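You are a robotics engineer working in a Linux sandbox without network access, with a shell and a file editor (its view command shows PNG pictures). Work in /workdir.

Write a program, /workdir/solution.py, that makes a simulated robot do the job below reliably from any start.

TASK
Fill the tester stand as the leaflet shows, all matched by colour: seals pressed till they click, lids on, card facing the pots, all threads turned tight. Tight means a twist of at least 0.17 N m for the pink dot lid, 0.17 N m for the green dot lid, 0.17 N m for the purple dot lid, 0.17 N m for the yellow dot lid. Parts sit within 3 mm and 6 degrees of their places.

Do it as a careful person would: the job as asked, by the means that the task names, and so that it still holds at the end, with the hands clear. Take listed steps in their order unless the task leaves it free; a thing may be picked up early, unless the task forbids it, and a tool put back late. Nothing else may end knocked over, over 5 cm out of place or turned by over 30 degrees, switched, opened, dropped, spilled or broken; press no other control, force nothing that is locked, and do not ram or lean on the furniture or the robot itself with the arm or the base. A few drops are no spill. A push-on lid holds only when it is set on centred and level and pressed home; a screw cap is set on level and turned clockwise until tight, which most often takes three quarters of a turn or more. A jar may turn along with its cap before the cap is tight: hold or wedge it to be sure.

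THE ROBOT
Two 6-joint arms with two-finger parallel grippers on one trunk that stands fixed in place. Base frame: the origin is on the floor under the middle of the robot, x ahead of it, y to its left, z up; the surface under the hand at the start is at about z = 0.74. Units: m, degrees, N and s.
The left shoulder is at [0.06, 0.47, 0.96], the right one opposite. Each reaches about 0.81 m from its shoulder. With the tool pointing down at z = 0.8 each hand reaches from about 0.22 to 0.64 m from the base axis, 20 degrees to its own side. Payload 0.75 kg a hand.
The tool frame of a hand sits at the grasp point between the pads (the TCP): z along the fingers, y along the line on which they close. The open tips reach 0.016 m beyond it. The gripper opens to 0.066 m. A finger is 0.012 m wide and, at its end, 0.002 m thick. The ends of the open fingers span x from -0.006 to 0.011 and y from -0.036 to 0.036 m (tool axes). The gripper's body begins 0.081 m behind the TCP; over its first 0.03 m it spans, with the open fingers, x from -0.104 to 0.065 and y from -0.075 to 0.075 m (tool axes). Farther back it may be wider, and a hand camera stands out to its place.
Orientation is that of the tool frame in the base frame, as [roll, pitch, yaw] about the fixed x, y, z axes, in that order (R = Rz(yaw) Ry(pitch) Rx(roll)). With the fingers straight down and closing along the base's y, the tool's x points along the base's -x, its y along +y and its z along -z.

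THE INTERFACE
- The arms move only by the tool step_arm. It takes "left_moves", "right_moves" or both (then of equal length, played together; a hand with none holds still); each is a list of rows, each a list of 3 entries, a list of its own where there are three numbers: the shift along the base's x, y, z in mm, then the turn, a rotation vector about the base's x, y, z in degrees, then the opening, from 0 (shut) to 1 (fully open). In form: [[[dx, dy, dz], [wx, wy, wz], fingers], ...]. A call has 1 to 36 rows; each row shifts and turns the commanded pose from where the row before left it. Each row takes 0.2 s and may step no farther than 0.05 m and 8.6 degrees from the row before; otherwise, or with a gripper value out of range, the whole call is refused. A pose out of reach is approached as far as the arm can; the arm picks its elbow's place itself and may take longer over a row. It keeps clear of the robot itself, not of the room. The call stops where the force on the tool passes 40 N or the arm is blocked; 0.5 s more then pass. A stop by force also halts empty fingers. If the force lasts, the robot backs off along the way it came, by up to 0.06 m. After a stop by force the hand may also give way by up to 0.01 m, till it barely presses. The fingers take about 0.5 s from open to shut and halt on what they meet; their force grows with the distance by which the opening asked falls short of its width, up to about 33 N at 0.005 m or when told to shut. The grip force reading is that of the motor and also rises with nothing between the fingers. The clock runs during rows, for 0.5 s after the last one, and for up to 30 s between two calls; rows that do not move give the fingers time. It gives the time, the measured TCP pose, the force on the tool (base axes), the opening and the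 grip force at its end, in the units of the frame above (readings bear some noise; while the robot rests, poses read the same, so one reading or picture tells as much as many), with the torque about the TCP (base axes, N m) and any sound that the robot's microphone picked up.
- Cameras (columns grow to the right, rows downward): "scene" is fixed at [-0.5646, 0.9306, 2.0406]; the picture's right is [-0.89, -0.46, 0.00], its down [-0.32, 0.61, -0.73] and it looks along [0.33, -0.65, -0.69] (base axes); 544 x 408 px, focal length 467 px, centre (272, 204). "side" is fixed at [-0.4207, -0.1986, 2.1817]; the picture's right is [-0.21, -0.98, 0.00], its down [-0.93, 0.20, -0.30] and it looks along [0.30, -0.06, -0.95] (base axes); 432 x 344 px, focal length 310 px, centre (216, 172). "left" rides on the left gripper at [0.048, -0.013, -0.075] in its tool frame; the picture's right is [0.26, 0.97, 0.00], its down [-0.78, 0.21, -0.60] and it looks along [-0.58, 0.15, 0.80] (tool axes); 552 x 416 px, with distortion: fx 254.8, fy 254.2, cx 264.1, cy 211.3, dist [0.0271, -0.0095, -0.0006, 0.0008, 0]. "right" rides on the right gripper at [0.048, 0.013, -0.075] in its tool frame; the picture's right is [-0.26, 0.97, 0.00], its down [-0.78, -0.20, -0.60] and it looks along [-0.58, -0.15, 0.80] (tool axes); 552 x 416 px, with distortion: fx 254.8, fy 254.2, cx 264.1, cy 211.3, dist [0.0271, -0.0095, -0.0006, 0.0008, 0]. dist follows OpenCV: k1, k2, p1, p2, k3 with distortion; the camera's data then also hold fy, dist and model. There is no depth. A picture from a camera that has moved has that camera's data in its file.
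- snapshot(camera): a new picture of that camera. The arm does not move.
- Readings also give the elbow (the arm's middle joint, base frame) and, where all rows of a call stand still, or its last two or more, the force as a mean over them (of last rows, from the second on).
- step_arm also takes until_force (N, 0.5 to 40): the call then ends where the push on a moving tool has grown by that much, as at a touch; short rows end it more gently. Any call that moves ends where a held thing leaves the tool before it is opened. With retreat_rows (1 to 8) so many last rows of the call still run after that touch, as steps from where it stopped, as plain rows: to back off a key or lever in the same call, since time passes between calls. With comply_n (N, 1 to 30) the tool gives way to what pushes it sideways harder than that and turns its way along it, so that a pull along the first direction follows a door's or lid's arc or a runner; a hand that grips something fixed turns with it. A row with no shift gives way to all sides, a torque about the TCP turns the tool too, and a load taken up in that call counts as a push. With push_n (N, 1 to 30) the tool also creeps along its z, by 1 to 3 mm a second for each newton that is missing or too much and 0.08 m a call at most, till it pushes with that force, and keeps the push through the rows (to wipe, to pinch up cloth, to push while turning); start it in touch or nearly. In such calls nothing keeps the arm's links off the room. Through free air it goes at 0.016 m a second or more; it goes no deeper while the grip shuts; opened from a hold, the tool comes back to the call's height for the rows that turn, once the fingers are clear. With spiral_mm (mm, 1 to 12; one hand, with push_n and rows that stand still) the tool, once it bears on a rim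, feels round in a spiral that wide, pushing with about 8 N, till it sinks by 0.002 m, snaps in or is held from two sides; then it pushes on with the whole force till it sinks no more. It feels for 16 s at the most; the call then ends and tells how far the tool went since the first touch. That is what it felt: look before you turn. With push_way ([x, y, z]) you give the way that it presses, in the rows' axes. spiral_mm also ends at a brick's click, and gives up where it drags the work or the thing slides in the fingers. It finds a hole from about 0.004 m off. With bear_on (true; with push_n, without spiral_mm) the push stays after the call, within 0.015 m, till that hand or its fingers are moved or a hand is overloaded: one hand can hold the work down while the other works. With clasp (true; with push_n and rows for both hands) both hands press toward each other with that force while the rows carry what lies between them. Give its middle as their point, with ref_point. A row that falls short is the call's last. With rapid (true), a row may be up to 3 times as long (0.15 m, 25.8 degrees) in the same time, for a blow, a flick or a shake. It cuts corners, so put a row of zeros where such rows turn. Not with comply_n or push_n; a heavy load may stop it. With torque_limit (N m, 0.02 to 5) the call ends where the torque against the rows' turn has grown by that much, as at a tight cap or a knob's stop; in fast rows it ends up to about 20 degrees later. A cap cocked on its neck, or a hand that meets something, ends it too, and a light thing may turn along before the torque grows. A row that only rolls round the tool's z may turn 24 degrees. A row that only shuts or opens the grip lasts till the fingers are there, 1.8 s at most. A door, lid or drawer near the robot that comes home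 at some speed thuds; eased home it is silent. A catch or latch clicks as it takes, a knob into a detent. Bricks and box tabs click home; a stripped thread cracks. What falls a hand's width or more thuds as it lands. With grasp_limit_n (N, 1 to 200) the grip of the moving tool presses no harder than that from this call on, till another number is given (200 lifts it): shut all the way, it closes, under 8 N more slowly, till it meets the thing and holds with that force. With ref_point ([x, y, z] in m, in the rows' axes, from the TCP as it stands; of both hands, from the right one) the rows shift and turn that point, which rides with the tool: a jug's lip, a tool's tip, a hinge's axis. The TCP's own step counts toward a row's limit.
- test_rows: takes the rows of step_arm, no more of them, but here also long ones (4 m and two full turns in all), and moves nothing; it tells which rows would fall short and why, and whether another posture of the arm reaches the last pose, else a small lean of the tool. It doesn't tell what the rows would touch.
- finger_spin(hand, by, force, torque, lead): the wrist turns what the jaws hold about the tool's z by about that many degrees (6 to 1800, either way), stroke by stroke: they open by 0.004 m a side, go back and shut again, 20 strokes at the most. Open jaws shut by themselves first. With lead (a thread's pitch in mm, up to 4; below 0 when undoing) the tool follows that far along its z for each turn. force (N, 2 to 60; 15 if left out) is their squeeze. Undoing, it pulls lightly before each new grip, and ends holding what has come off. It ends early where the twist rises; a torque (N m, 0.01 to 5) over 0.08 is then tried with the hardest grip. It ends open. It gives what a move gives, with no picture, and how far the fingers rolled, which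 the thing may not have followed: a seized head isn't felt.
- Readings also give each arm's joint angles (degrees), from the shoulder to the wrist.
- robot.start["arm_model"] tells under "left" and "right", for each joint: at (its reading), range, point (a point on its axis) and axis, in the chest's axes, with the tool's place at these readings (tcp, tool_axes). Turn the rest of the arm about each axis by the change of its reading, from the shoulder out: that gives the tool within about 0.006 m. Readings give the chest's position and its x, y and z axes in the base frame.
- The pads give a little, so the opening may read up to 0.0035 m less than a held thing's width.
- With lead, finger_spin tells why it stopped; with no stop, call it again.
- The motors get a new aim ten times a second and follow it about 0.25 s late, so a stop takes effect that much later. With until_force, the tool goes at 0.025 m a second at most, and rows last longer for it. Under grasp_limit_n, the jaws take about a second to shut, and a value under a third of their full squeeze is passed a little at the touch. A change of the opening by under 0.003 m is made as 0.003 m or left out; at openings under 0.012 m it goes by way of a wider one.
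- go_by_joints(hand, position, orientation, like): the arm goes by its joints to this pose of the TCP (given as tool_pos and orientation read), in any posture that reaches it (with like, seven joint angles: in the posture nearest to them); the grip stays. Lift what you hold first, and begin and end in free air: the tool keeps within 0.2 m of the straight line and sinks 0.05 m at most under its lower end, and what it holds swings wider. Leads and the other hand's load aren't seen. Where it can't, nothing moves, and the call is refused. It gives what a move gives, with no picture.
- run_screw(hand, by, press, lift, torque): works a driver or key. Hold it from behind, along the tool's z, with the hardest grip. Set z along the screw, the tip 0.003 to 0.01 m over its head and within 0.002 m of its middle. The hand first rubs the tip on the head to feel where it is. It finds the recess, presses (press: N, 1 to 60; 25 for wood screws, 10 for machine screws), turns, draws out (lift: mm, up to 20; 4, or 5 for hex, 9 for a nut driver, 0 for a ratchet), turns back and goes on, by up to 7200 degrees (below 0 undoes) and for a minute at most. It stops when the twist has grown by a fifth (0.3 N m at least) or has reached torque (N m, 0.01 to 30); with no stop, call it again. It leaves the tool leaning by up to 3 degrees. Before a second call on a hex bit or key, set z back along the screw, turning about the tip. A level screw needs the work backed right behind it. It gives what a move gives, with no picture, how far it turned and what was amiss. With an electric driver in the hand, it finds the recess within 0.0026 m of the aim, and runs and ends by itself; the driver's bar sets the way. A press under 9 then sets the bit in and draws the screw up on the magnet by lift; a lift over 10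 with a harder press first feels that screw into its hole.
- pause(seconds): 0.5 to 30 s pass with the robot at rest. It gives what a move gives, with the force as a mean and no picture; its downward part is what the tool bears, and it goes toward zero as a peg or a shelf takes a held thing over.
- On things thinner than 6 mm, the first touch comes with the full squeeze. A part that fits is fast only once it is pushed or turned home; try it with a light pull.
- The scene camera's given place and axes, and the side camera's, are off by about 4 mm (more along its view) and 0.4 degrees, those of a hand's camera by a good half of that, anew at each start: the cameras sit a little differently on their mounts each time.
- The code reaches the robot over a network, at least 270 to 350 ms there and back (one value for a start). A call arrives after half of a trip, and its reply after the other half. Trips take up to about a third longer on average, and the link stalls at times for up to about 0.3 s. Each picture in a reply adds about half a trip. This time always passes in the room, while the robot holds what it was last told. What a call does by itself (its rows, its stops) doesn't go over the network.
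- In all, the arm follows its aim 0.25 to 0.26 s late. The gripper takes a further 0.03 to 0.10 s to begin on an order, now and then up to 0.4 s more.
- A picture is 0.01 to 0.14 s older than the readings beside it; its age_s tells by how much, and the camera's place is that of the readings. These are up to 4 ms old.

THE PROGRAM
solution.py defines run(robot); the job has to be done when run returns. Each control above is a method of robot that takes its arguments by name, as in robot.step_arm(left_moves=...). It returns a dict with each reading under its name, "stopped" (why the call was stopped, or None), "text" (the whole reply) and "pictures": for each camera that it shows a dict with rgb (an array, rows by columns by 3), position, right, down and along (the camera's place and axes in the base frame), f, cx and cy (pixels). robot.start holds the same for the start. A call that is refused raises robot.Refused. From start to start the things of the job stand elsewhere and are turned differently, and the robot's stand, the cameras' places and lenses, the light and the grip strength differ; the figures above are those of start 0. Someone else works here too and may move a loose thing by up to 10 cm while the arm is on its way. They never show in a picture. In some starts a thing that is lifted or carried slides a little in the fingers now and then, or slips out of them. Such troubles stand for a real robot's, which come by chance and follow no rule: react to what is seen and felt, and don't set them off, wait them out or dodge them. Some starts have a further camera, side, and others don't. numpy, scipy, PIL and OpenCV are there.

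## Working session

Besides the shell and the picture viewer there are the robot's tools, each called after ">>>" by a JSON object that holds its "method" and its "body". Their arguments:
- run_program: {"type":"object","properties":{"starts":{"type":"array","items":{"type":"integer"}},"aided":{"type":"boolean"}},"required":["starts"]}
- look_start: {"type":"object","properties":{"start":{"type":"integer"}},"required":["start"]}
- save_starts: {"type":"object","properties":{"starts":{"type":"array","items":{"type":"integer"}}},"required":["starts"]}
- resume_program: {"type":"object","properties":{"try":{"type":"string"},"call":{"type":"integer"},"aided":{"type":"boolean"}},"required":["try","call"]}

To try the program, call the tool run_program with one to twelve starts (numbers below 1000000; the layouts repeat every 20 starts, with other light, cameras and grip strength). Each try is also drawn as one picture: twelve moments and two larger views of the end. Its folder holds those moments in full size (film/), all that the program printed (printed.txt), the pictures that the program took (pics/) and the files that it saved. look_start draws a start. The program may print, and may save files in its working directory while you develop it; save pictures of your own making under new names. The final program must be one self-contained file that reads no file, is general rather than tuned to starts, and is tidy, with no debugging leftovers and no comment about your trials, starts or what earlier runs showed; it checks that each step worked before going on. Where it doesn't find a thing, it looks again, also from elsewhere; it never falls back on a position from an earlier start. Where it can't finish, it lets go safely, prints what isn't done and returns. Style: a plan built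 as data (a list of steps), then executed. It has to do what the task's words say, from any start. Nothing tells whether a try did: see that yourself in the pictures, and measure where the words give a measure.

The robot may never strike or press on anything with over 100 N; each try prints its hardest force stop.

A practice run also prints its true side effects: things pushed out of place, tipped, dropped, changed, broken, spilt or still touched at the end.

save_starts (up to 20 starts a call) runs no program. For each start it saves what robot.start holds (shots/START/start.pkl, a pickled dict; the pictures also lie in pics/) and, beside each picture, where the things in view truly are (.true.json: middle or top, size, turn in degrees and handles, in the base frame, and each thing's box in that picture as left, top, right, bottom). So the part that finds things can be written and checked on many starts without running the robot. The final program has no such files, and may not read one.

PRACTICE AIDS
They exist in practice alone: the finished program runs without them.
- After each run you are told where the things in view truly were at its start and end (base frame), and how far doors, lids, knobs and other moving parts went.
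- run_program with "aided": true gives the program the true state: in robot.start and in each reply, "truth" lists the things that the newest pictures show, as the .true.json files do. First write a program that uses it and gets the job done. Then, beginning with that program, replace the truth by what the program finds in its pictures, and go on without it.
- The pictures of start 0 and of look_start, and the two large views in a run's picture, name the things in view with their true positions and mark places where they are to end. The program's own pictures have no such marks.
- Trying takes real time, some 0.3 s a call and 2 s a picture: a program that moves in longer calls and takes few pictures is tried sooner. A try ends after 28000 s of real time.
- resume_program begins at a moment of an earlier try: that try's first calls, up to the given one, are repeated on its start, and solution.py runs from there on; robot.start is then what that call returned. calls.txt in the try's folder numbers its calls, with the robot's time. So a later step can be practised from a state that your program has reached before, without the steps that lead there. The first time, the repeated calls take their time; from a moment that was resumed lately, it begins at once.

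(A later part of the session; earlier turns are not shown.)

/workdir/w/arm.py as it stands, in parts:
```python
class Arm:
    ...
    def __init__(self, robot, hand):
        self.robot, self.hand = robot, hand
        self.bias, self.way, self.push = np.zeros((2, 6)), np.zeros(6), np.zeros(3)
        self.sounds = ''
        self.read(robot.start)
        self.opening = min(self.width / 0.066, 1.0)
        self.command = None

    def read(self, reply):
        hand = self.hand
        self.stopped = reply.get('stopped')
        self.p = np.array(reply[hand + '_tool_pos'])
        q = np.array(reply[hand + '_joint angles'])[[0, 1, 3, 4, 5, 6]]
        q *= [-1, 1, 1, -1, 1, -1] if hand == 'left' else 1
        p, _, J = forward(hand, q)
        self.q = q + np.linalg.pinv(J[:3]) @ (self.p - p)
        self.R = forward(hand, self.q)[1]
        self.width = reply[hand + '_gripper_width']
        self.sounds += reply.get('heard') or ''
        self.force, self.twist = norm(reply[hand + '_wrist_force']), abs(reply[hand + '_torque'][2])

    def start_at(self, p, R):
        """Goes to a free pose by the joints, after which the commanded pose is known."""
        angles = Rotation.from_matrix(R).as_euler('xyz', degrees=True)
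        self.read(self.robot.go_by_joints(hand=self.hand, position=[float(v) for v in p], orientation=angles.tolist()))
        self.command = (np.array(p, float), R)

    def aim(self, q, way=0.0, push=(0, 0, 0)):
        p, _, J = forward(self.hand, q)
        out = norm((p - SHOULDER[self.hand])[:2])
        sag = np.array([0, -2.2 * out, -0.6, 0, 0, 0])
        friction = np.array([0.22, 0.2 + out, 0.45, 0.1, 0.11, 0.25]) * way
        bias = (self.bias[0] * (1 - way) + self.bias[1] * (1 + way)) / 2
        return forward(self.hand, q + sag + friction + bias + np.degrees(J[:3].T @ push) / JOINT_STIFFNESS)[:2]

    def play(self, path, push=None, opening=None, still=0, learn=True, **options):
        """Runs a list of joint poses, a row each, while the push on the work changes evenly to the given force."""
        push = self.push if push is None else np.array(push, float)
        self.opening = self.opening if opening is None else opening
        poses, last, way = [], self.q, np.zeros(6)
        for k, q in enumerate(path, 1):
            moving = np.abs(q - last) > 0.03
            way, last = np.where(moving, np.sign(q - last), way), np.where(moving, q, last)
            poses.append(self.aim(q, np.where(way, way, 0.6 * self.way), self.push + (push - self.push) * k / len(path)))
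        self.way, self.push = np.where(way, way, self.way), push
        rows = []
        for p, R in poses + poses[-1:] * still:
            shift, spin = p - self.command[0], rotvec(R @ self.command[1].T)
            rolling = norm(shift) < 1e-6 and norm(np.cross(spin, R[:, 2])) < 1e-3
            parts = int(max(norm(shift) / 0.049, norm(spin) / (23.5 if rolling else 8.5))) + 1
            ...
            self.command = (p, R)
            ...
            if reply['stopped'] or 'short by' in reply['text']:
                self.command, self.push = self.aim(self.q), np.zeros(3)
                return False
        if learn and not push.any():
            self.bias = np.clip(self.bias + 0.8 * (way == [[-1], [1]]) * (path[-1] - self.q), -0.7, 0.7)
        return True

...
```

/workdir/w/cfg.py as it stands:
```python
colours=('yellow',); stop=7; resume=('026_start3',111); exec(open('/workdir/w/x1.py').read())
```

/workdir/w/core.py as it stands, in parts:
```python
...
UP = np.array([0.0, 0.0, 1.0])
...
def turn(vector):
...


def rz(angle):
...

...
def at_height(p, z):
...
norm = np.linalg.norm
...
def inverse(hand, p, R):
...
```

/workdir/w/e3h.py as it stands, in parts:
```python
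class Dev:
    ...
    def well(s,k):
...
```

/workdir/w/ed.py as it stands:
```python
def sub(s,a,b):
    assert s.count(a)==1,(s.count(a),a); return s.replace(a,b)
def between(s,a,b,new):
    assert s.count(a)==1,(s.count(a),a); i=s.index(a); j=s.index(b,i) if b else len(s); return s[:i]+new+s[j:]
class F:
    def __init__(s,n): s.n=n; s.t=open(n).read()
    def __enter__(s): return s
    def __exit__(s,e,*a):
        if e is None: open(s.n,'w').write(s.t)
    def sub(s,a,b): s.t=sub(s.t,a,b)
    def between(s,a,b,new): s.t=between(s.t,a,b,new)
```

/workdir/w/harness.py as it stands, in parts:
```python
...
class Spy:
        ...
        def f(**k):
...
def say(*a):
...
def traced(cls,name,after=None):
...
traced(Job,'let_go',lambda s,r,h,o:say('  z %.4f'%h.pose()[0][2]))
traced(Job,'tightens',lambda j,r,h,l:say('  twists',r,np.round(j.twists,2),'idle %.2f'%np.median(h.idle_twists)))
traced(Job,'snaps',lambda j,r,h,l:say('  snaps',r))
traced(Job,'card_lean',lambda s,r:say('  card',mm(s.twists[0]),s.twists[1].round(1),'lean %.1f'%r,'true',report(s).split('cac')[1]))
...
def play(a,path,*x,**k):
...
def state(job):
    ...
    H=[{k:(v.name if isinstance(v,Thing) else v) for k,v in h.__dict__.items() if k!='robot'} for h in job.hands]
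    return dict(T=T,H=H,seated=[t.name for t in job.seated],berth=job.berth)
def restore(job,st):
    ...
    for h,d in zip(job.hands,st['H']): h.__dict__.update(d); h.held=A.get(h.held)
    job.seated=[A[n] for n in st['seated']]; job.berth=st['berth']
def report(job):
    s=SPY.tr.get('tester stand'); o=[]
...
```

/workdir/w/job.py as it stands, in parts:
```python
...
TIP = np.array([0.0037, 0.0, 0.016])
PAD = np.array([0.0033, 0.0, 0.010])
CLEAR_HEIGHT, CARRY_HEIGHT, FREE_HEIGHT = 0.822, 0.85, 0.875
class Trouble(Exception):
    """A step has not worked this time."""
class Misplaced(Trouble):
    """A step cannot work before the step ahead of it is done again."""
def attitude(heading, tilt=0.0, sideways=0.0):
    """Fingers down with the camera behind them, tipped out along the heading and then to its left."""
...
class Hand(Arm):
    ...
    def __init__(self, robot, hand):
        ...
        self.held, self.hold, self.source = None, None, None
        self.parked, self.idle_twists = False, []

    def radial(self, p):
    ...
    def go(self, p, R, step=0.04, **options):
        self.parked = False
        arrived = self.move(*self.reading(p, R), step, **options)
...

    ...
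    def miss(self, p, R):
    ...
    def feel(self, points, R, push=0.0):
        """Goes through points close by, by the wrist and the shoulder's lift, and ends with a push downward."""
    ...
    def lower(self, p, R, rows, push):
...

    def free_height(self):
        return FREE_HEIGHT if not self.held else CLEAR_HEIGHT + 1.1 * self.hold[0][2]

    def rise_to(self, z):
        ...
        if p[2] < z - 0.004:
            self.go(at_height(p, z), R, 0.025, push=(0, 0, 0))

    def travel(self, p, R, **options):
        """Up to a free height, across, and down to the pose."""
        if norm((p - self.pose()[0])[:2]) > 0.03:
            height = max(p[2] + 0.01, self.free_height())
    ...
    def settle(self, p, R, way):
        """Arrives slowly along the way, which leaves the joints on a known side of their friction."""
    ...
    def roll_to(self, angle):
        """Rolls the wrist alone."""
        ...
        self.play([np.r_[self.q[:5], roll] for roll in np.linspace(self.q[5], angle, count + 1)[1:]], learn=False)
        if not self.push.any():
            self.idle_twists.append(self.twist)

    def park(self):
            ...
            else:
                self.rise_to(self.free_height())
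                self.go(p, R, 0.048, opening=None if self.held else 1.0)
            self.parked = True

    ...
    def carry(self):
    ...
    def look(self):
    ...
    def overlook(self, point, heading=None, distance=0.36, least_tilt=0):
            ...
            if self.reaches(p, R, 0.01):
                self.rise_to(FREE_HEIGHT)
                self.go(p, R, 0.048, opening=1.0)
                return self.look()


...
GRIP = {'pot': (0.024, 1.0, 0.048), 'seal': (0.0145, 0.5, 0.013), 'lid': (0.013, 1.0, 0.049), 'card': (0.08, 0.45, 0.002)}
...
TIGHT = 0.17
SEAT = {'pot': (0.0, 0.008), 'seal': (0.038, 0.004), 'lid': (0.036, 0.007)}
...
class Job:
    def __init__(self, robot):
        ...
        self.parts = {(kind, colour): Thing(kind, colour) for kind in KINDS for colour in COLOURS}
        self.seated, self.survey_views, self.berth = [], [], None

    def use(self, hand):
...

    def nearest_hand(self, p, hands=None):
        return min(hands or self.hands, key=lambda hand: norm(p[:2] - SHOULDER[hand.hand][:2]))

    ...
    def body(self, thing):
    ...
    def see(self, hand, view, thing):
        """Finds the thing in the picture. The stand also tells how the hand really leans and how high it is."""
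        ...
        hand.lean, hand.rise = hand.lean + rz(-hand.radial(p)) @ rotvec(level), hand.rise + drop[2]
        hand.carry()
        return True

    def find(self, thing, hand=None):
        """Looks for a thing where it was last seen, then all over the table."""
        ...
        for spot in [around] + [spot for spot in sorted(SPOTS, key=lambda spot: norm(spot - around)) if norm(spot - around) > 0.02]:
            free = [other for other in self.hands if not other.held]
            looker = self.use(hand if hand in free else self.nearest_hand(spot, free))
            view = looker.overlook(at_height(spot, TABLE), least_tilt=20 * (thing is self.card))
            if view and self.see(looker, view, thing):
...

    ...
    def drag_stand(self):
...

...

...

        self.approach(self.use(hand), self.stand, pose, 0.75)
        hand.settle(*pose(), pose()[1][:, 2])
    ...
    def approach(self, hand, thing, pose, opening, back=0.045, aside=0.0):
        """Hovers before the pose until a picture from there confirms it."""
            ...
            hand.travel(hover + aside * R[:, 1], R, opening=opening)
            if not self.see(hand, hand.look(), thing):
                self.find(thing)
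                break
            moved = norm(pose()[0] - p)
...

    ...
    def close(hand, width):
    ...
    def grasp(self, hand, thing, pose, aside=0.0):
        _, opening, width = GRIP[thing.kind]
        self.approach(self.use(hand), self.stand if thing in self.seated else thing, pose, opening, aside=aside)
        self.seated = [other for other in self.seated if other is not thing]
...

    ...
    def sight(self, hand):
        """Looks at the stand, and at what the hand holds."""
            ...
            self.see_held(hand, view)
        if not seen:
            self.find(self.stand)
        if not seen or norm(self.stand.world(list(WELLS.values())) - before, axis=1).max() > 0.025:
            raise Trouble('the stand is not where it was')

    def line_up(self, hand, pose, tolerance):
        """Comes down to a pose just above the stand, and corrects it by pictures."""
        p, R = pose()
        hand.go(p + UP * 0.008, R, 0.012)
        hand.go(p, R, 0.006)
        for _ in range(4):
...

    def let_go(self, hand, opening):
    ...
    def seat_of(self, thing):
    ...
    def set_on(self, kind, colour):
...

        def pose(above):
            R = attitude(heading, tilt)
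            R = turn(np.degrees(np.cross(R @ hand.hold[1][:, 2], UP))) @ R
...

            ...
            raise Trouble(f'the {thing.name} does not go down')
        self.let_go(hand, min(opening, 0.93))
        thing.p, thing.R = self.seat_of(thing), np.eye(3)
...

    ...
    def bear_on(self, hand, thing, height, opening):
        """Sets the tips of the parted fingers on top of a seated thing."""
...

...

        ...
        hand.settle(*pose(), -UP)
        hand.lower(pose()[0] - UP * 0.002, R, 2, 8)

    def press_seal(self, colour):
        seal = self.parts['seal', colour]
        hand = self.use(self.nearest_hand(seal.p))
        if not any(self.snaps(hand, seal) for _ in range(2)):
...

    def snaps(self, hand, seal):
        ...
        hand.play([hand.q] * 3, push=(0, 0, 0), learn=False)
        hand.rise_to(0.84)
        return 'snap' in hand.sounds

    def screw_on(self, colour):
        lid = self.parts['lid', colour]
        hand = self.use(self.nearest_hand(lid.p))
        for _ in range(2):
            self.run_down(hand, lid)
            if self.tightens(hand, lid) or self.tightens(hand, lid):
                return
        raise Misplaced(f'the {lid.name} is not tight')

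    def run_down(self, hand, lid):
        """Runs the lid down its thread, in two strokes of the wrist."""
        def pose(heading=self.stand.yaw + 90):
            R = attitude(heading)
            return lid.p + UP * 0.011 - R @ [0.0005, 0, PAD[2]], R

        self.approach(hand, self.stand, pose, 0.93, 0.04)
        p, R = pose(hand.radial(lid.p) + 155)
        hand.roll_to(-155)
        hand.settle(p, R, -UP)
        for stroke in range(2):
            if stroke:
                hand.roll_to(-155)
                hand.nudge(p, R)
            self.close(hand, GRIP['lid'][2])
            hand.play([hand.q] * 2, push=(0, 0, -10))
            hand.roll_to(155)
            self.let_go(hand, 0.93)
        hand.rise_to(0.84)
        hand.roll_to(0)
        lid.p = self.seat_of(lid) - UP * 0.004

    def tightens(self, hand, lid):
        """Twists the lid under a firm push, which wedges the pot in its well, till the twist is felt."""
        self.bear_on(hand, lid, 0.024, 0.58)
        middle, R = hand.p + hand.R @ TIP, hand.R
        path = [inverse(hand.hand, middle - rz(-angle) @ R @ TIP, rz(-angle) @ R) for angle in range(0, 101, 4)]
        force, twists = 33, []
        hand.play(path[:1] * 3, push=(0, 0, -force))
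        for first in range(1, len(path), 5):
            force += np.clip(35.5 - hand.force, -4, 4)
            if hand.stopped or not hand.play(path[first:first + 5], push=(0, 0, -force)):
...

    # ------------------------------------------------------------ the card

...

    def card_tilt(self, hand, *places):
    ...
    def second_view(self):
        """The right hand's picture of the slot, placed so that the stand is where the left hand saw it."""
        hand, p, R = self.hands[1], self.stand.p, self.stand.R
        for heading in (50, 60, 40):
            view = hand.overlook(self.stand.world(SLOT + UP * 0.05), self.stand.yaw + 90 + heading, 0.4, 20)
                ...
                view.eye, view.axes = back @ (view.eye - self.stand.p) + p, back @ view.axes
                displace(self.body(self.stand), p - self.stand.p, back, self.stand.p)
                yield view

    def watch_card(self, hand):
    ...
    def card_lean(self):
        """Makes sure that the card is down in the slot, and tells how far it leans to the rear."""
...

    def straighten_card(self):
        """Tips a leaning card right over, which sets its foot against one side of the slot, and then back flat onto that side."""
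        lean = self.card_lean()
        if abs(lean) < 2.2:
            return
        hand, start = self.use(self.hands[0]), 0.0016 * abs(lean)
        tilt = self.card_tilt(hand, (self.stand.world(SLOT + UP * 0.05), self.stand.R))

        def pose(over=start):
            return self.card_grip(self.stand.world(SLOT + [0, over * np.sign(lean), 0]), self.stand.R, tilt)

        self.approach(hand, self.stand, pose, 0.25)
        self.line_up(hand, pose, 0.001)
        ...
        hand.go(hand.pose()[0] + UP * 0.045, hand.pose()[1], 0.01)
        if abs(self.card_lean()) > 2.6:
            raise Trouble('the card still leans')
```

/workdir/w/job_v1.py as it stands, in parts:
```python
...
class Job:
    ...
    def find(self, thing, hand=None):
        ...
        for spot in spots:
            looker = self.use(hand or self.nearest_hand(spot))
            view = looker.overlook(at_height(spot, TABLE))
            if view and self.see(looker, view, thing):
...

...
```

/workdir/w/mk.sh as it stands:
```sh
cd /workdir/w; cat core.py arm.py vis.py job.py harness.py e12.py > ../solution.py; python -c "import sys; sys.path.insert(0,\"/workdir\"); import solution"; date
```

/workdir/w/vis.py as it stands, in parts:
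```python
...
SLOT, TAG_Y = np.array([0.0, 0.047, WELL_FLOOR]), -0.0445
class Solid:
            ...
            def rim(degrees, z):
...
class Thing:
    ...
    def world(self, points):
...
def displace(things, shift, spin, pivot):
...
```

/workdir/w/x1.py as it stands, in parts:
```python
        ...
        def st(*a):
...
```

```bash
cd /workdir/w && sed -n "/===== 2 /,/===== 3 /p" ../runs/025_start11/trace.txt | cut -c1-150 | head -24; python lg.py 25_11 left 66 82 'pink pot' | cut -c1-170
```

```text
[71 112s] ===== 2 set_on pot pink
[71 112s] approach left pink pot
[74 118s]   l see pink pot [0.06, 0.34, 0.41, 0.97, 0.97] d[35.4,-34.3,-1.6] tilt0.0 err[1.2,0.6,-1.8]
[74 118s] TROUBLE the pink pot is not where it was
[76 122s]   z 0.8242
[77 123s] ===== 2 set_on pot pink
[77 123s] approach left pink pot
[80 128s]   l see pink pot [0.88] d[-1.7,-1.5,0.6] tilt0.0 err[-0.5,-0.9,-1.1]
[80 128s]   q [-34.  30.  93.  -5.  57. -23.] left lean[ 4.5  0.3 -0. ] roll-2.0 rise-2.5
[83 132s]   settled off [-0.6,0.1,-1.3]
[86 136s]   l see pink pot [0.91] d[1.6,0.0,-1.1] tilt1.8 err[0.0,-1.2,-2.5]
[86 136s]   held [2.3,0.2,34.0] w 0.0477
[87 138s]   >> stopped in row 3 (left hand): the held thing left the tool; the commanded pose is now the measured one
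[87 138s] TROUBLE the left hand was stopped in row 3 (left hand): the held thing left the tool; the commanded pose is now the measured one
[89 141s]   z 0.8608
[90 142s] ===== 2 set_on pot pink
[90 142s] approach left pink pot
[92 145s]   l see pink pot [0.89] d[-1.2,-3.3,-1.3] tilt0.0 err[0.1,-0.6,-1.3]
[92 145s]   q [-35.  29.  96.  -4.  53. -25.] left lean[ 4.5  0.3 -0. ] roll-2.0 rise-2.5
[95 149s]   settled off [0.1,-0.2,0.7]
[98 153s]   l see pink pot [0.87] d[-0.8,0.3,-1.4] tilt1.4 err[-0.9,-0.4,-3.0]
[98 153s]   held [4.0,0.2,36.2] w 0.0474
[102 158s]   l see stand [0.88] d[1.4,-2.0,-0.2] tilt0.9 err[0.9,-3.2,-0.2] yaw1.6
[102 158s]   l see pink pot [0.89] d[-0.5,0.1,0.2] tilt1.4 err[-3.9,-3.4,-0.3]
66 105 [0.2499,-0.0406,0.771] [-177.9,-2.9,178.3] w23.0 F [4, -7, 1] 0.08    [0.39, 0.246, 0.765] y-96 t0
67 106 [0.249,-0.0387,0.7713] [-178.5,-3.1,178.2] w22.7 F [-2, 4, 0] 0.02    [0.39, 0.246, 0.765] y-96 t0
68 108 [0.2497,-0.0407,0.7712] [-178.0,-2.9,178.3] w45.8 F [4, -8, -2] -0.03    [0.39, 0.246, 0.765] y-96 t0
69 110 [0.249,-0.0384,0.8752] [-178.7,-3.4,178.0] w45.8 F [0, 0, -3] -0.08    [0.39, 0.246, 0.765] y-96 t0
70 112 [0.2307,0.0396,1.0136] [-176.7,1.8,109.1] w65.9 F [3, -7, 2] 0.06    [0.39, 0.246, 0.765] y-96 t0
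71 snapshot
72 116 [0.398,0.2407,0.8799] [-175.9,1.4,143.2] w65.9 F [0, -1, 2] 0.0    [0.39, 0.246, 0.765] y-96 t0
73 118 [0.3941,0.2405,0.8274] [-175.5,0.8,143.6] w65.9 F [2, -1, 2] 0.01    [0.424, 0.207, 0.765] y-98 t0
74 snapshot
75 120 [0.3928,0.2409,0.8268] [-175.4,0.5,143.6] w65.9 F [-1, 0, 2] -0.09    [0.424, 0.207, 0.765] y-98 t0
76 122 [0.3927,0.2409,0.8267] [-175.4,0.5,143.6] w65.9 F [-1, 2, 1] -0.06    [0.424, 0.207, 0.765] y-98 t0
77 123 [0.39,0.2423,0.8741] [-175.4,-0.4,143.6] w65.9 F [-1, 2, -2] -0.06    [0.424, 0.207, 0.765] y-98 t0
78 126 [0.4264,0.2071,0.8748] [-176.1,-2.3,172.2] w65.9 F [-5, 3, 0] 0.0    [0.424, 0.207, 0.765] y-98 t0
79 128 [0.4277,0.2061,0.8253] [-176.0,-2.0,172.4] w65.9 F [1, -1, 2] 0.03    [0.424, 0.207, 0.765] y-98 t0
80 snapshot
81 130 [0.4261,0.206,0.792] [-175.6,-1.6,172.4] w65.9 F [1, 0, 2] 0.03    [0.424, 0.207, 0.765] y-98 t0
82 131 [0.4262,0.206,0.778] [-175.9,-1.9,172.5] w65.9 F [-5, 4, 2] 0.07    [0.424, 0.207, 0.765] y-98 t0
```

```bash
cd /workdir/w && python lg.py 25_11 left 83 90 'pink pot' | cut -c1-250; python - <<'EOF'
import pickle,glob,numpy as np
# lifts where things slid: in-hand z change per carry
for d in sorted(glob.glob('/workdir/runs/025_start*')):
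    import re
    T=open(d+'/trace.txt').read(); out=[]
    for blk in T.split('=====')[1:]:
        h=np.array([eval(x) for x in re.findall(r'held (\[.*\]) w',blk)])
        if len(h)>1:
            nm=blk.split('\n')[0].split(); r=np.abs(h-h[0]).max(0); base={'pot':34,'seal':24.5,'lid':23}.get(nm[2] if len(nm)>2 else '',0)
            if r.max()>3.5 or (base and abs(np.hypot(h[0,0]-3.3,h[0,2]-10)-(base-10))>4): out.append((' '.join(nm),h[0].tolist(),h[-1].tolist()))
    print(d[-7:],out)
EOF
```

```text
83 132 [0.4262,0.2059,0.7781] [-175.9,-1.9,172.3] w65.9 F [-4, 4, 1] 0.06    [0.424, 0.207, 0.765] y-98 t0
84 134 [0.4273,0.2055,0.7782] [-175.9,-1.7,172.3] w47.7 F [-3, 2, 1] 0.0    [0.425, 0.207, 0.765] y-98 t0
85 136 [0.4281,0.2054,0.799] [-176.0,-1.4,172.4] w47.7 F [0, 0, -4] 0.01    [0.426, 0.207, 0.786] y-98 t1
86 snapshot
87 138 [0.4283,0.2035,0.8628] [-175.8,-1.2,172.3] w0.0 F [4, -3, 0] 0.03 stopped in row 3 (left hand): the held thing left the tool; the commanded pose is now the measured one   [0.425, 0.201, 0.765] y-105 t0
88 140 [0.4271,0.2048,0.863] [-176.1,-1.6,172.4] w0.0 F [0, 0, -2] -0.05    [0.425, 0.201, 0.765] y-105 t0
89 141 [0.4271,0.2048,0.8633] [-176.1,-1.6,172.4] w13.1 F [-2, 0, -2] -0.04    [0.425, 0.201, 0.765] y-105 t0
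90 142 [0.425,0.2055,0.8756] [-176.3,-2.1,172.3] w13.1 F [0, 0, -4] 0.0    [0.425, 0.201, 0.765] y-105 t0
start11 [('5 set_on pot yellow', [19.9, 0.4, 36.0], [19.7, 0.3, 36.2])]
start12 [('22 insert_card', [-27.2, 0.0, 88.3], [-23.4, 0.0, 87.7])]
start13 [('8 set_on seal green', [4.3, -0.2, 23.8], [4.5, -0.1, 28.2])]
start14 []
start15 []
start16 [('16 set_on lid green', [1.2, 0.0, 17.8], [1.7, 0.2, 17.4])]
_start2 []
_start4 []
_start5 [('14 set_on lid pink', [12.6, 0.3, 24.7], [12.5, 0.4, 24.9]), ('16 set_on lid green', [4.6, 0.1, 16.8], [5.4, 0.3, 16.1])]
_start6 [('18 set_on lid purple', [2.3, 0.1, 22.2], [3.3, -0.1, 27.2])]
_start8 [('22 insert_card', [-26.3, -0.0, 88.5], [-22.1, 0.0, 90.7])]
_start9 []
```

```bash
cd /workdir/w && python lg.py 27_3 right 180 185 | cut -c1-110; cat > _e.py <<'EOF'
from ed import *
with F('arm.py') as f:
    f.sub('''        self.command = None

''','''        self.command, self.adrift = None, True

''')
    f.sub('''        q = np.array(reply[hand + '_joint angles'])[[0, 1, 3, 4, 5, 6]]
''','''        self.joints = [float(angle) for angle in reply[hand + '_joint angles']]
        q = np.delete(self.joints, 2)
''')
    f.sub('''        self.force, self.twist = norm(reply[hand + '_wrist_force']), abs(reply[hand + '_torque'][2])
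''','''        self.force = norm(reply[hand + '_wrist_force'])
''')
    f.between('''        """Goes to a free pose by the joints''','''    def aim(''','''        """Goes to a free pose by the joints, after which the commanded pose is known."""
        angles = Rotation.from_matrix(R).as_euler('xyz', degrees=True)
        self.read(self.robot.go_by_joints(hand=self.hand, position=p.tolist(), orientation=angles.tolist(), like=self.joints))
        self.command, self.adrift = (p, R), False

    def halt(self):
        """After a stop, the commanded pose is known only roughly."""
        self.command, self.adrift, self.push = self.aim(self.q), True, np.zeros(3)

''')
    f.sub('''                self.command, self.push = self.aim(self.q), np.zeros(3)
                return False''','''                self.halt()
                return False''')
    f.sub('''            self.command, self.push = self.aim(self.q), np.zeros(3)
        return self.width''','''            self.halt()
        return self.width''')
    f.sub('self.bias + 0.8 * (way','self.bias + 0.4 * (way')
with F('job.py') as f:
    f.sub("self.parked, self.idle_twists = False, []","self.parked = False")
    f.sub('''        if not self.push.any():
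            self.idle_twists.append(self.twist)
''','')
    f.sub('''            self.go(at_height(p, z), R, 0.025, push=(0, 0, 0))
''','''            self.go(at_height(p, z), R, 0.025, push=(0, 0, 0))
        if self.adrift:
            with suppress(self.robot.Refused):
                self.start_at(*self.aim(self.q))
''')
    f.sub('''                self.rise_to(FREE_HEIGHT)
                self.go(p, R, 0.048, opening=1.0)
''','''                self.rise_to(self.free_height())
                self.go(p, R, 0.048, opening=None if self.held else 1.0)
''')
    f.sub("self.seated, self.survey_views, self.berth = [], [], None","self.seated, self.survey_views, self.berth, self.stand_seen_by = [], [], None, None")
    f.sub('''    def nearest_hand(self, p, hands=None):
        return min(hands or self.hands, key=''','''    def use_at_stand(self, hand):
        """The hands' errors differ, so each goes by where it has seen the stand itself."""
        if self.stand_seen_by is not hand:
            self.find(self.stand, hand)
        return self.use(hand)

    def nearest_hand(self, p):
        return min(self.hands, key=''')
    f.sub('''            free = [other for other in self.hands if not other.held]
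            looker = self.use(hand if hand in free else self.nearest_hand(spot, free))
''','''            looker = self.use(hand or self.nearest_hand(spot))
''')
    f.sub('''        hand.carry()
        return True
''','''        hand.carry()
        self.stand_seen_by = hand
        return True
''')
    f.sub('''        if not seen:
            self.find(self.stand)
''','''        if not seen:
            self.find(self.stand, hand)
''')
    f.sub('''            if not self.see(hand, hand.look(), thing):
                self.find(thing)
''','''            if not self.see(hand, hand.look(), thing):
                self.find(thing, hand if thing is self.stand else None)
''')
    f.sub('''        self.approach(self.use(hand), self.stand if thing in''','''        self.approach(self.use_at_stand(hand), self.stand if thing in''')
    f.sub('''        self.approach(self.use(hand), self.stand, pose, 0.75)''','''        self.approach(self.use_at_stand(hand), self.stand, pose, 0.75)''')
    f.sub('''        hand.go(p + UP * 0.008, R, 0.012)
''','''        hand.go(p + UP * 0.008, R, 0.012, push=(0, 0, 0))
''')
    f.between('''        def pose(above):
            R = attitude(heading, tilt)''','''        self.let_go(hand, min(opening, 0.93))''','''        def pose(above, ahead=0.0):
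            R = attitude(heading, tilt)
            R = turn(np.degrees(np.cross(R @ hand.hold[1][:, 2], UP))) @ R
            return self.seat_of(thing) + rz(heading) @ [ahead, 0, above] - R @ hand.hold[0], R

        hand.travel(*pose(CARRY_HEIGHT - 0.01 - pose(0)[0][2]))
        self.sight(hand)
        for ahead in (0, 0.0015, -0.0015):
            self.line_up(hand, lambda: pose(SEAT[kind][1] + 0.004, ahead), 0.0015)
            if hand.feel_in(*pose(0, ahead)) < 0.003:
                break
        if -hand.miss(*pose(0))[2] > SEAT[kind][1] / 2 + 0.002:
            raise Trouble(f'the {thing.name} does not go down')
''')
    f.sub('''    def free_height(self):''','''    def feel_in(self, p, R):
        """Lowers what is held, and circles lightly if it lands on a rim. Returns how far above its place it stays."""
        self.lower(p, R, 4, 2)
        for radius in (0.002, 0.004):
            if -self.miss(p, R)[2] > 0.003:
                self.feel([p + rz(angle) @ [radius, 0, 0] for angle in range(0, 360, 45)] + [p], R, 3)
        return -self.miss(p, R)[2]

    def free_height(self):''')
    f.sub('''        hand.lower(pose()[0] - UP * 0.002, R, 2, 8)
''','''        hand.lower(pose()[0] - UP * 0.002, R, 2, 8)
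        if hand.miss(*pose())[2] > 0.0065:
            raise Trouble(f'the fingers miss the {thing.name}')
''')
    f.sub('''        hand = self.use(self.nearest_hand(seal.p))''','''        hand = self.use_at_stand(self.nearest_hand(seal.p))''')
    f.sub('''        hand.rise_to(0.84)
        return 'snap\'''','''        hand.rise_to(CARRY_HEIGHT)
        return 'snap\'''')
    f.between('''    def screw_on(self, colour):''','''    # ------------------------------------------------------------ the card''','''    def screw_on(self, colour):
        """Runs the lid down, tightens it, and proves by a stop on torque that it bears more than the twist asked."""
        lid = self.parts['lid', colour]
        hand = self.use_at_stand(self.nearest_hand(lid.p))
        for _ in range(3):
            self.run_down(hand, lid)
            self.twist(hand, lid, 5)
            if any('torque' in self.twist(hand, lid, 1, torque_limit=1.15 * TIGHT) for _ in range(2)):
                return
        raise Misplaced(f'the {lid.name} is not tight')

    def run_down(self, hand, lid):
        """Runs the lid down its thread in two strokes of the wrist, with a push that keeps the pot from turning."""
        def pose(heading=self.stand.yaw + 90):
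            R = attitude(heading)
            return self.seat_of(lid) + UP * 0.0135 - R @ [0.0005, 0, PAD[2]], R

        self.approach(hand, self.stand, pose, 0.93, 0.04)
        for _ in range(2):
            hand.roll_to(-155)
            hand.settle(*pose(hand.radial(lid.p) + 155), -UP)
            self.close(hand, GRIP['lid'][2])
            for angle in (0, 155):
                hand.play([hand.q] * 2, push=(0, 0, -12))
                hand.roll_to(angle)
            self.let_go(hand, 0.93)
            hand.rise_to(0.84)
        hand.roll_to(0)
        lid.p = self.seat_of(lid) - UP * 0.004

    def twist(self, hand, lid, stages, **options):
        """Turns the lid by the fingertips under a firm push, which wedges the pot in its well. Returns why it stopped."""
        self.bear_on(hand, lid, 0.024, 0.58)
        middle, R, force = hand.p + hand.R @ TIP, hand.R, 30
        path = [inverse(hand.hand, middle - rz(-angle) @ R @ TIP, rz(-angle) @ R) for angle in range(0, 101, 4)]
        hand.play(path[:1] * 3, push=(0, 0, -force))
        for part in np.split(np.array(path[1:]), stages):
            force += np.clip(35.5 - hand.force, -4, 5)
            if hand.stopped or not hand.play(part, push=(0, 0, -force), **options):
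                break
        reason = hand.stopped or ''
        hand.play([hand.q] * 3, push=(0, 0, 0), learn=False)
        hand.rise_to(CARRY_HEIGHT)
        return reason

''')
    f.between('''    def straighten_card(self):''','''        tilt = self.card_tilt(hand, (self.stand.world(SLOT + UP * 0.05)''','''    def straighten_card(self):
        for tolerated in (1.3, 1.3, 1.7, 2.1, 2.5):
            lean = self.card_lean()
            if abs(lean) < tolerated:
                return
            self.rock_card(lean)
        raise Trouble('the card still leans')

    def rock_card(self, lean):
        """Tips a leaning card right over, which sets its foot against one side of the slot, and then back flat onto that side."""
        hand, start = self.use_at_stand(self.hands[0]), 0.0016 * abs(lean)
''')
    f.sub('''        if abs(self.card_lean()) > 2.6:
            raise Trouble('the card still leans')
''','')
    f.sub('''                displace(self.body(self.stand), p - self.stand.p, back, self.stand.p)
''','''                displace(self.body(self.stand), p - self.stand.p, back, self.stand.p)
                self.stand_seen_by = seen_by
''')
    f.sub('''        hand, p, R = self.hands[1], self.stand.p, self.stand.R
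''','''        hand, p, R, seen_by = self.hands[1], self.stand.p, self.stand.R, self.stand_seen_by
''')
with F('harness.py') as f:
    f.sub('''traced(Job,'tightens',lambda j,r,h,l:say('  twists',r,np.round(j.twists,2),'idle %.2f'%np.median(h.idle_twists)))''','''traced(Job,'twist',lambda j,r,h,l,st:say('  twists',st,r[:60]))''')
    f.sub('''traced(Job,'snaps',''','''traced(Hand,'feel_in',lambda h,r,p,R:say('  feel_in %.1f'%(r*1e3)))
traced(Job,'snaps',''')
    f.sub('''return dict(T=T,H=H,''','''return dict(T=T,H=H,seen=job.stand_seen_by and job.stand_seen_by.hand,''')
    f.sub('''job.berth=st['berth']
''','''job.berth=st['berth']; job.stand_seen_by={h.hand:h for h in job.hands}.get(st.get('seen'))
''')
EOF
python _e.py; echo "" > cfg.py; sh mk.sh; grep -n "find(" job.py
```

```text
180 265 [0.2884,-0.0951,0.8261] [179.9,-1.1,63.5] w38.6 F [1, 2, 3] -0.06 stopped in row 3 (right hand): the t
181 266 [0.2883,-0.0956,0.8265] [179.7,-0.9,63.7] w38.8 F [1, 0, -2] 0.01   
182 267 [0.2874,-0.0967,0.8469] [179.7,-0.4,63.8] w38.8 F [-1, -1, -2] -0.09   
183 268 [0.2885,-0.096,0.851] [179.6,-0.9,63.7] w38.8 F [1, 0, -3] 0.08   
184 271 [0.2884,-0.0963,0.8534] [-179.6,0.9,-121.6] w38.8 F [-1, -3, -2] -0.09   
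185 274 [0.2873,-0.0904,0.8472] [179.7,-1.2,178.9] w61.7 F [-4, -6, 1] 0.1   
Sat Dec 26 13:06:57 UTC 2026
210:            self.find(self.stand, hand)
297:    def find(self, thing, hand=None):
309:            self.find(self.stand, hand)
314:                view = self.find(wanted.pop(0), hand)
318:                self.find(self.card, hand)
415:        self.find(self.stand, hand)
433:                self.find(thing, hand if thing is self.stand else None)
483:            self.find(self.stand, hand)
754:        self.find(card)
```

```bash
cd /workdir/w; wc -l core.py arm.py vis.py job.py harness.py e12.py; cat core.py; cat arm.py
```

```text
   73 core.py
   95 arm.py
  299 vis.py
  778 job.py
   94 harness.py
   21 e12.py
 1360 total
import itertools
from collections import Counter
from contextlib import suppress

import numpy as np
import cv2
from scipy.spatial.transform import Rotation

DOWN = np.diag([-1.0, 1.0, -1.0])
UP = np.array([0.0, 0.0, 1.0])
SHOULDER = {'left': np.array([0.06, 0.47, 0.96]), 'right': np.array([0.06, -0.47, 0.96])}
UPPER_ARM, FOREARM, HAND = np.array([0.06, 0.0, 0.3]), 0.3, 0.2
JOINT_STIFFNESS = np.radians([43, 265, 227, 10, 37, 10.4])


def turn(vector):
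    return Rotation.from_rotvec(vector, degrees=True).as_matrix()


def rz(angle):
    return turn([0, 0, angle])


def ry(angle):
    return turn([0, angle, 0])


def rotvec(R):
    return Rotation.from_matrix(R).as_rotvec(degrees=True)


def wrap(angle, period=360.0):
    return (angle + period / 2) % period - period / 2


def bearing(v):
    return np.degrees(np.arctan2(v[1], v[0]))


def at_height(p, z):
    return np.array([p[0], p[1], z])


norm = np.linalg.norm


def forward(hand, q):
    """Tool position, tool axes and Jacobian (per degree) at the joint angles q."""
    R0 = rz(q[0])
    R1 = R0 @ ry(q[1])
    R2 = R1 @ ry(q[2])
    R3 = R2 @ rz(q[3])
    R4 = R3 @ ry(q[4])
    R5 = R4 @ rz(q[5])
    base = SHOULDER[hand]
    elbow = base + R1 @ UPPER_ARM
    wrist = elbow + R2[:, 2] * FOREARM
    p = wrist + R5[:, 2] * HAND
    axes = [(base, R0[:, 2]), (base, R0[:, 1]), (elbow, R1[:, 1]), (elbow, R2[:, 2]), (wrist, R3[:, 1]), (wrist, R4[:, 2])]
    J = np.array([np.r_[np.cross(a, p - o), a] for o, a in axes]).T * np.pi / 180
    return p, R5, J


def inverse(hand, p, R):
    w = p - HAND * R[:, 2] - SHOULDER[hand]
    upper = norm(UPPER_ARM)
    d = min(norm(w), upper + FOREARM - 1e-4)
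    line = np.degrees(np.arctan2(np.hypot(w[0], w[1]), w[2]))
    shoulder = line - np.degrees(np.arccos((upper ** 2 + d * d - FOREARM ** 2) / (2 * upper * d)) + np.arctan2(UPPER_ARM[0], UPPER_ARM[2]))
    forearm = line + np.degrees(np.arccos((FOREARM ** 2 + d * d - upper ** 2) / (2 * FOREARM * d)))
    M = (rz(bearing(w)) @ ry(forearm)).T @ R
    return np.array([bearing(w), shoulder, forearm - shoulder, bearing(M[:2, 2]),
                     np.degrees(np.arccos(np.clip(M[2, 2], -1, 1))), bearing([-M[2, 0], M[2, 1]])])


class Arm:
    """One arm, in the poses that its motors read. Aims lead the wanted joint angles by sag, friction and load."""

    def __init__(self, robot, hand):
        self.robot, self.hand = robot, hand
        self.bias, self.way, self.push = np.zeros((2, 6)), np.zeros(6), np.zeros(3)
        self.sounds = ''
        self.read(robot.start)
        self.opening = min(self.width / 0.066, 1.0)
        self.command, self.adrift = None, True

    def read(self, reply):
        hand = self.hand
        self.stopped = reply.get('stopped')
        self.p = np.array(reply[hand + '_tool_pos'])
        self.joints = [float(angle) for angle in reply[hand + '_joint angles']]
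        q = np.delete(self.joints, 2)
        q *= [-1, 1, 1, -1, 1, -1] if hand == 'left' else 1
        p, _, J = forward(hand, q)
        self.q = q + np.linalg.pinv(J[:3]) @ (self.p - p)
        self.R = forward(hand, self.q)[1]
        self.width = reply[hand + '_gripper_width']
        self.sounds += reply.get('heard') or ''
        self.force = norm(reply[hand + '_wrist_force'])

    def start_at(self, p, R):
        """Goes to a free pose by the joints, after which the commanded pose is known."""
        angles = Rotation.from_matrix(R).as_euler('xyz', degrees=True)
        self.read(self.robot.go_by_joints(hand=self.hand, position=p.tolist(), orientation=angles.tolist(), like=self.joints))
        self.command, self.adrift = (p, R), False

    def halt(self):
        """After a stop, the commanded pose is known only roughly."""
        self.command, self.adrift, self.push = self.aim(self.q), True, np.zeros(3)

    def aim(self, q, way=0.0, push=(0, 0, 0)):
        p, _, J = forward(self.hand, q)
        out = norm((p - SHOULDER[self.hand])[:2])
        sag = np.array([0, -2.2 * out, -0.6, 0, 0, 0])
        friction = np.array([0.22, 0.2 + out, 0.45, 0.1, 0.11, 0.25]) * way
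        bias = (self.bias[0] * (1 - way) + self.bias[1] * (1 + way)) / 2
        return forward(self.hand, q + sag + friction + bias + np.degrees(J[:3].T @ push) / JOINT_STIFFNESS)[:2]

    def play(self, path, push=None, opening=None, still=0, learn=True, **options):
        """Runs a list of joint poses, a row each, while the push on the work changes evenly to the given force."""
        push = self.push if push is None else np.array(push, float)
        self.opening = self.opening if opening is None else opening
        poses, last, way = [], self.q, np.zeros(6)
        for k, q in enumerate(path, 1):
            moving = np.abs(q - last) > 0.03
            way, last = np.where(moving, np.sign(q - last), way), np.where(moving, q, last)
            poses.append(self.aim(q, np.where(way, way, 0.6 * self.way), self.push + (push - self.push) * k / len(path)))
        self.way, self.push = np.where(way, way, self.way), push
        rows = []
        for p, R in poses + poses[-1:] * still:
            shift, spin = p - self.command[0], rotvec(R @ self.command[1].T)
            rolling = norm(shift) < 1e-6 and norm(np.cross(spin, R[:, 2])) < 1e-3
            parts = int(max(norm(shift) / 0.049, norm(spin) / (23.5 if rolling else 8.5))) + 1
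            rows += [[(1000 * shift / parts).tolist(), (spin / parts).tolist(), float(self.opening)]] * parts
            self.command = (p, R)
        for first in range(0, len(rows), 36):
            reply = self.robot.step_arm(**{self.hand + '_moves': rows[first:first + 36]}, **options)
            self.read(reply)
            if reply['stopped'] or 'short by' in reply['text']:
                self.halt()
                return False
        if learn and not push.any():
            self.bias = np.clip(self.bias + 0.4 * (way == [[-1], [1]]) * (path[-1] - self.q), -0.7, 0.7)
        return True

    def move(self, p, R, step=0.04, **options):
        """Moves along a straight line; the wrist rolls the way that its range allows."""
        goal = inverse(self.hand, p, R)
        count = int(max(norm(p - self.p) / step, abs(goal[5] - self.q[5] - goal[0] + self.q[0]) / 7.5, norm(rotvec(R @ self.R.T)) / 7.5)) + 1
        path = [inverse(self.hand, self.p + (p - self.p) * t, forward(self.hand, self.q + (goal - self.q) * t)[1])
                for t in np.arange(1, count + 1) / count]
        return self.play(path, **options)

    def trim(self, poses, joints, lever, **options):
        """Small moves of the point at the lever (tool axes) by few joints, which the friction upsets least."""
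        weight = np.array([1, 1, 1 in joints, 0.002, 0.002, 0.05])
        J = forward(self.hand, self.q)[2]
        J[:3] += np.cross(J[3:].T, self.R @ lever).T
        solver = np.linalg.pinv(J * weight[:, None] * np.isin(range(6), joints)) * weight
        changes = [solver @ np.r_[p - self.p + (R - self.R) @ lever, np.radians(rotvec(R @ self.R.T))] for p, R in poses]
        return self.play([self.q + change * (np.abs(change) > 0.06) for change in changes], **options)

    def grip(self, opening, still=4, **options):
        self.opening = opening
        self.read(self.robot.step_arm(**{self.hand + '_moves': [[[0, 0, 0], [0, 0, 0], float(opening)]] * still}, **options))
        if self.stopped:
            self.halt()
        return self.width
```

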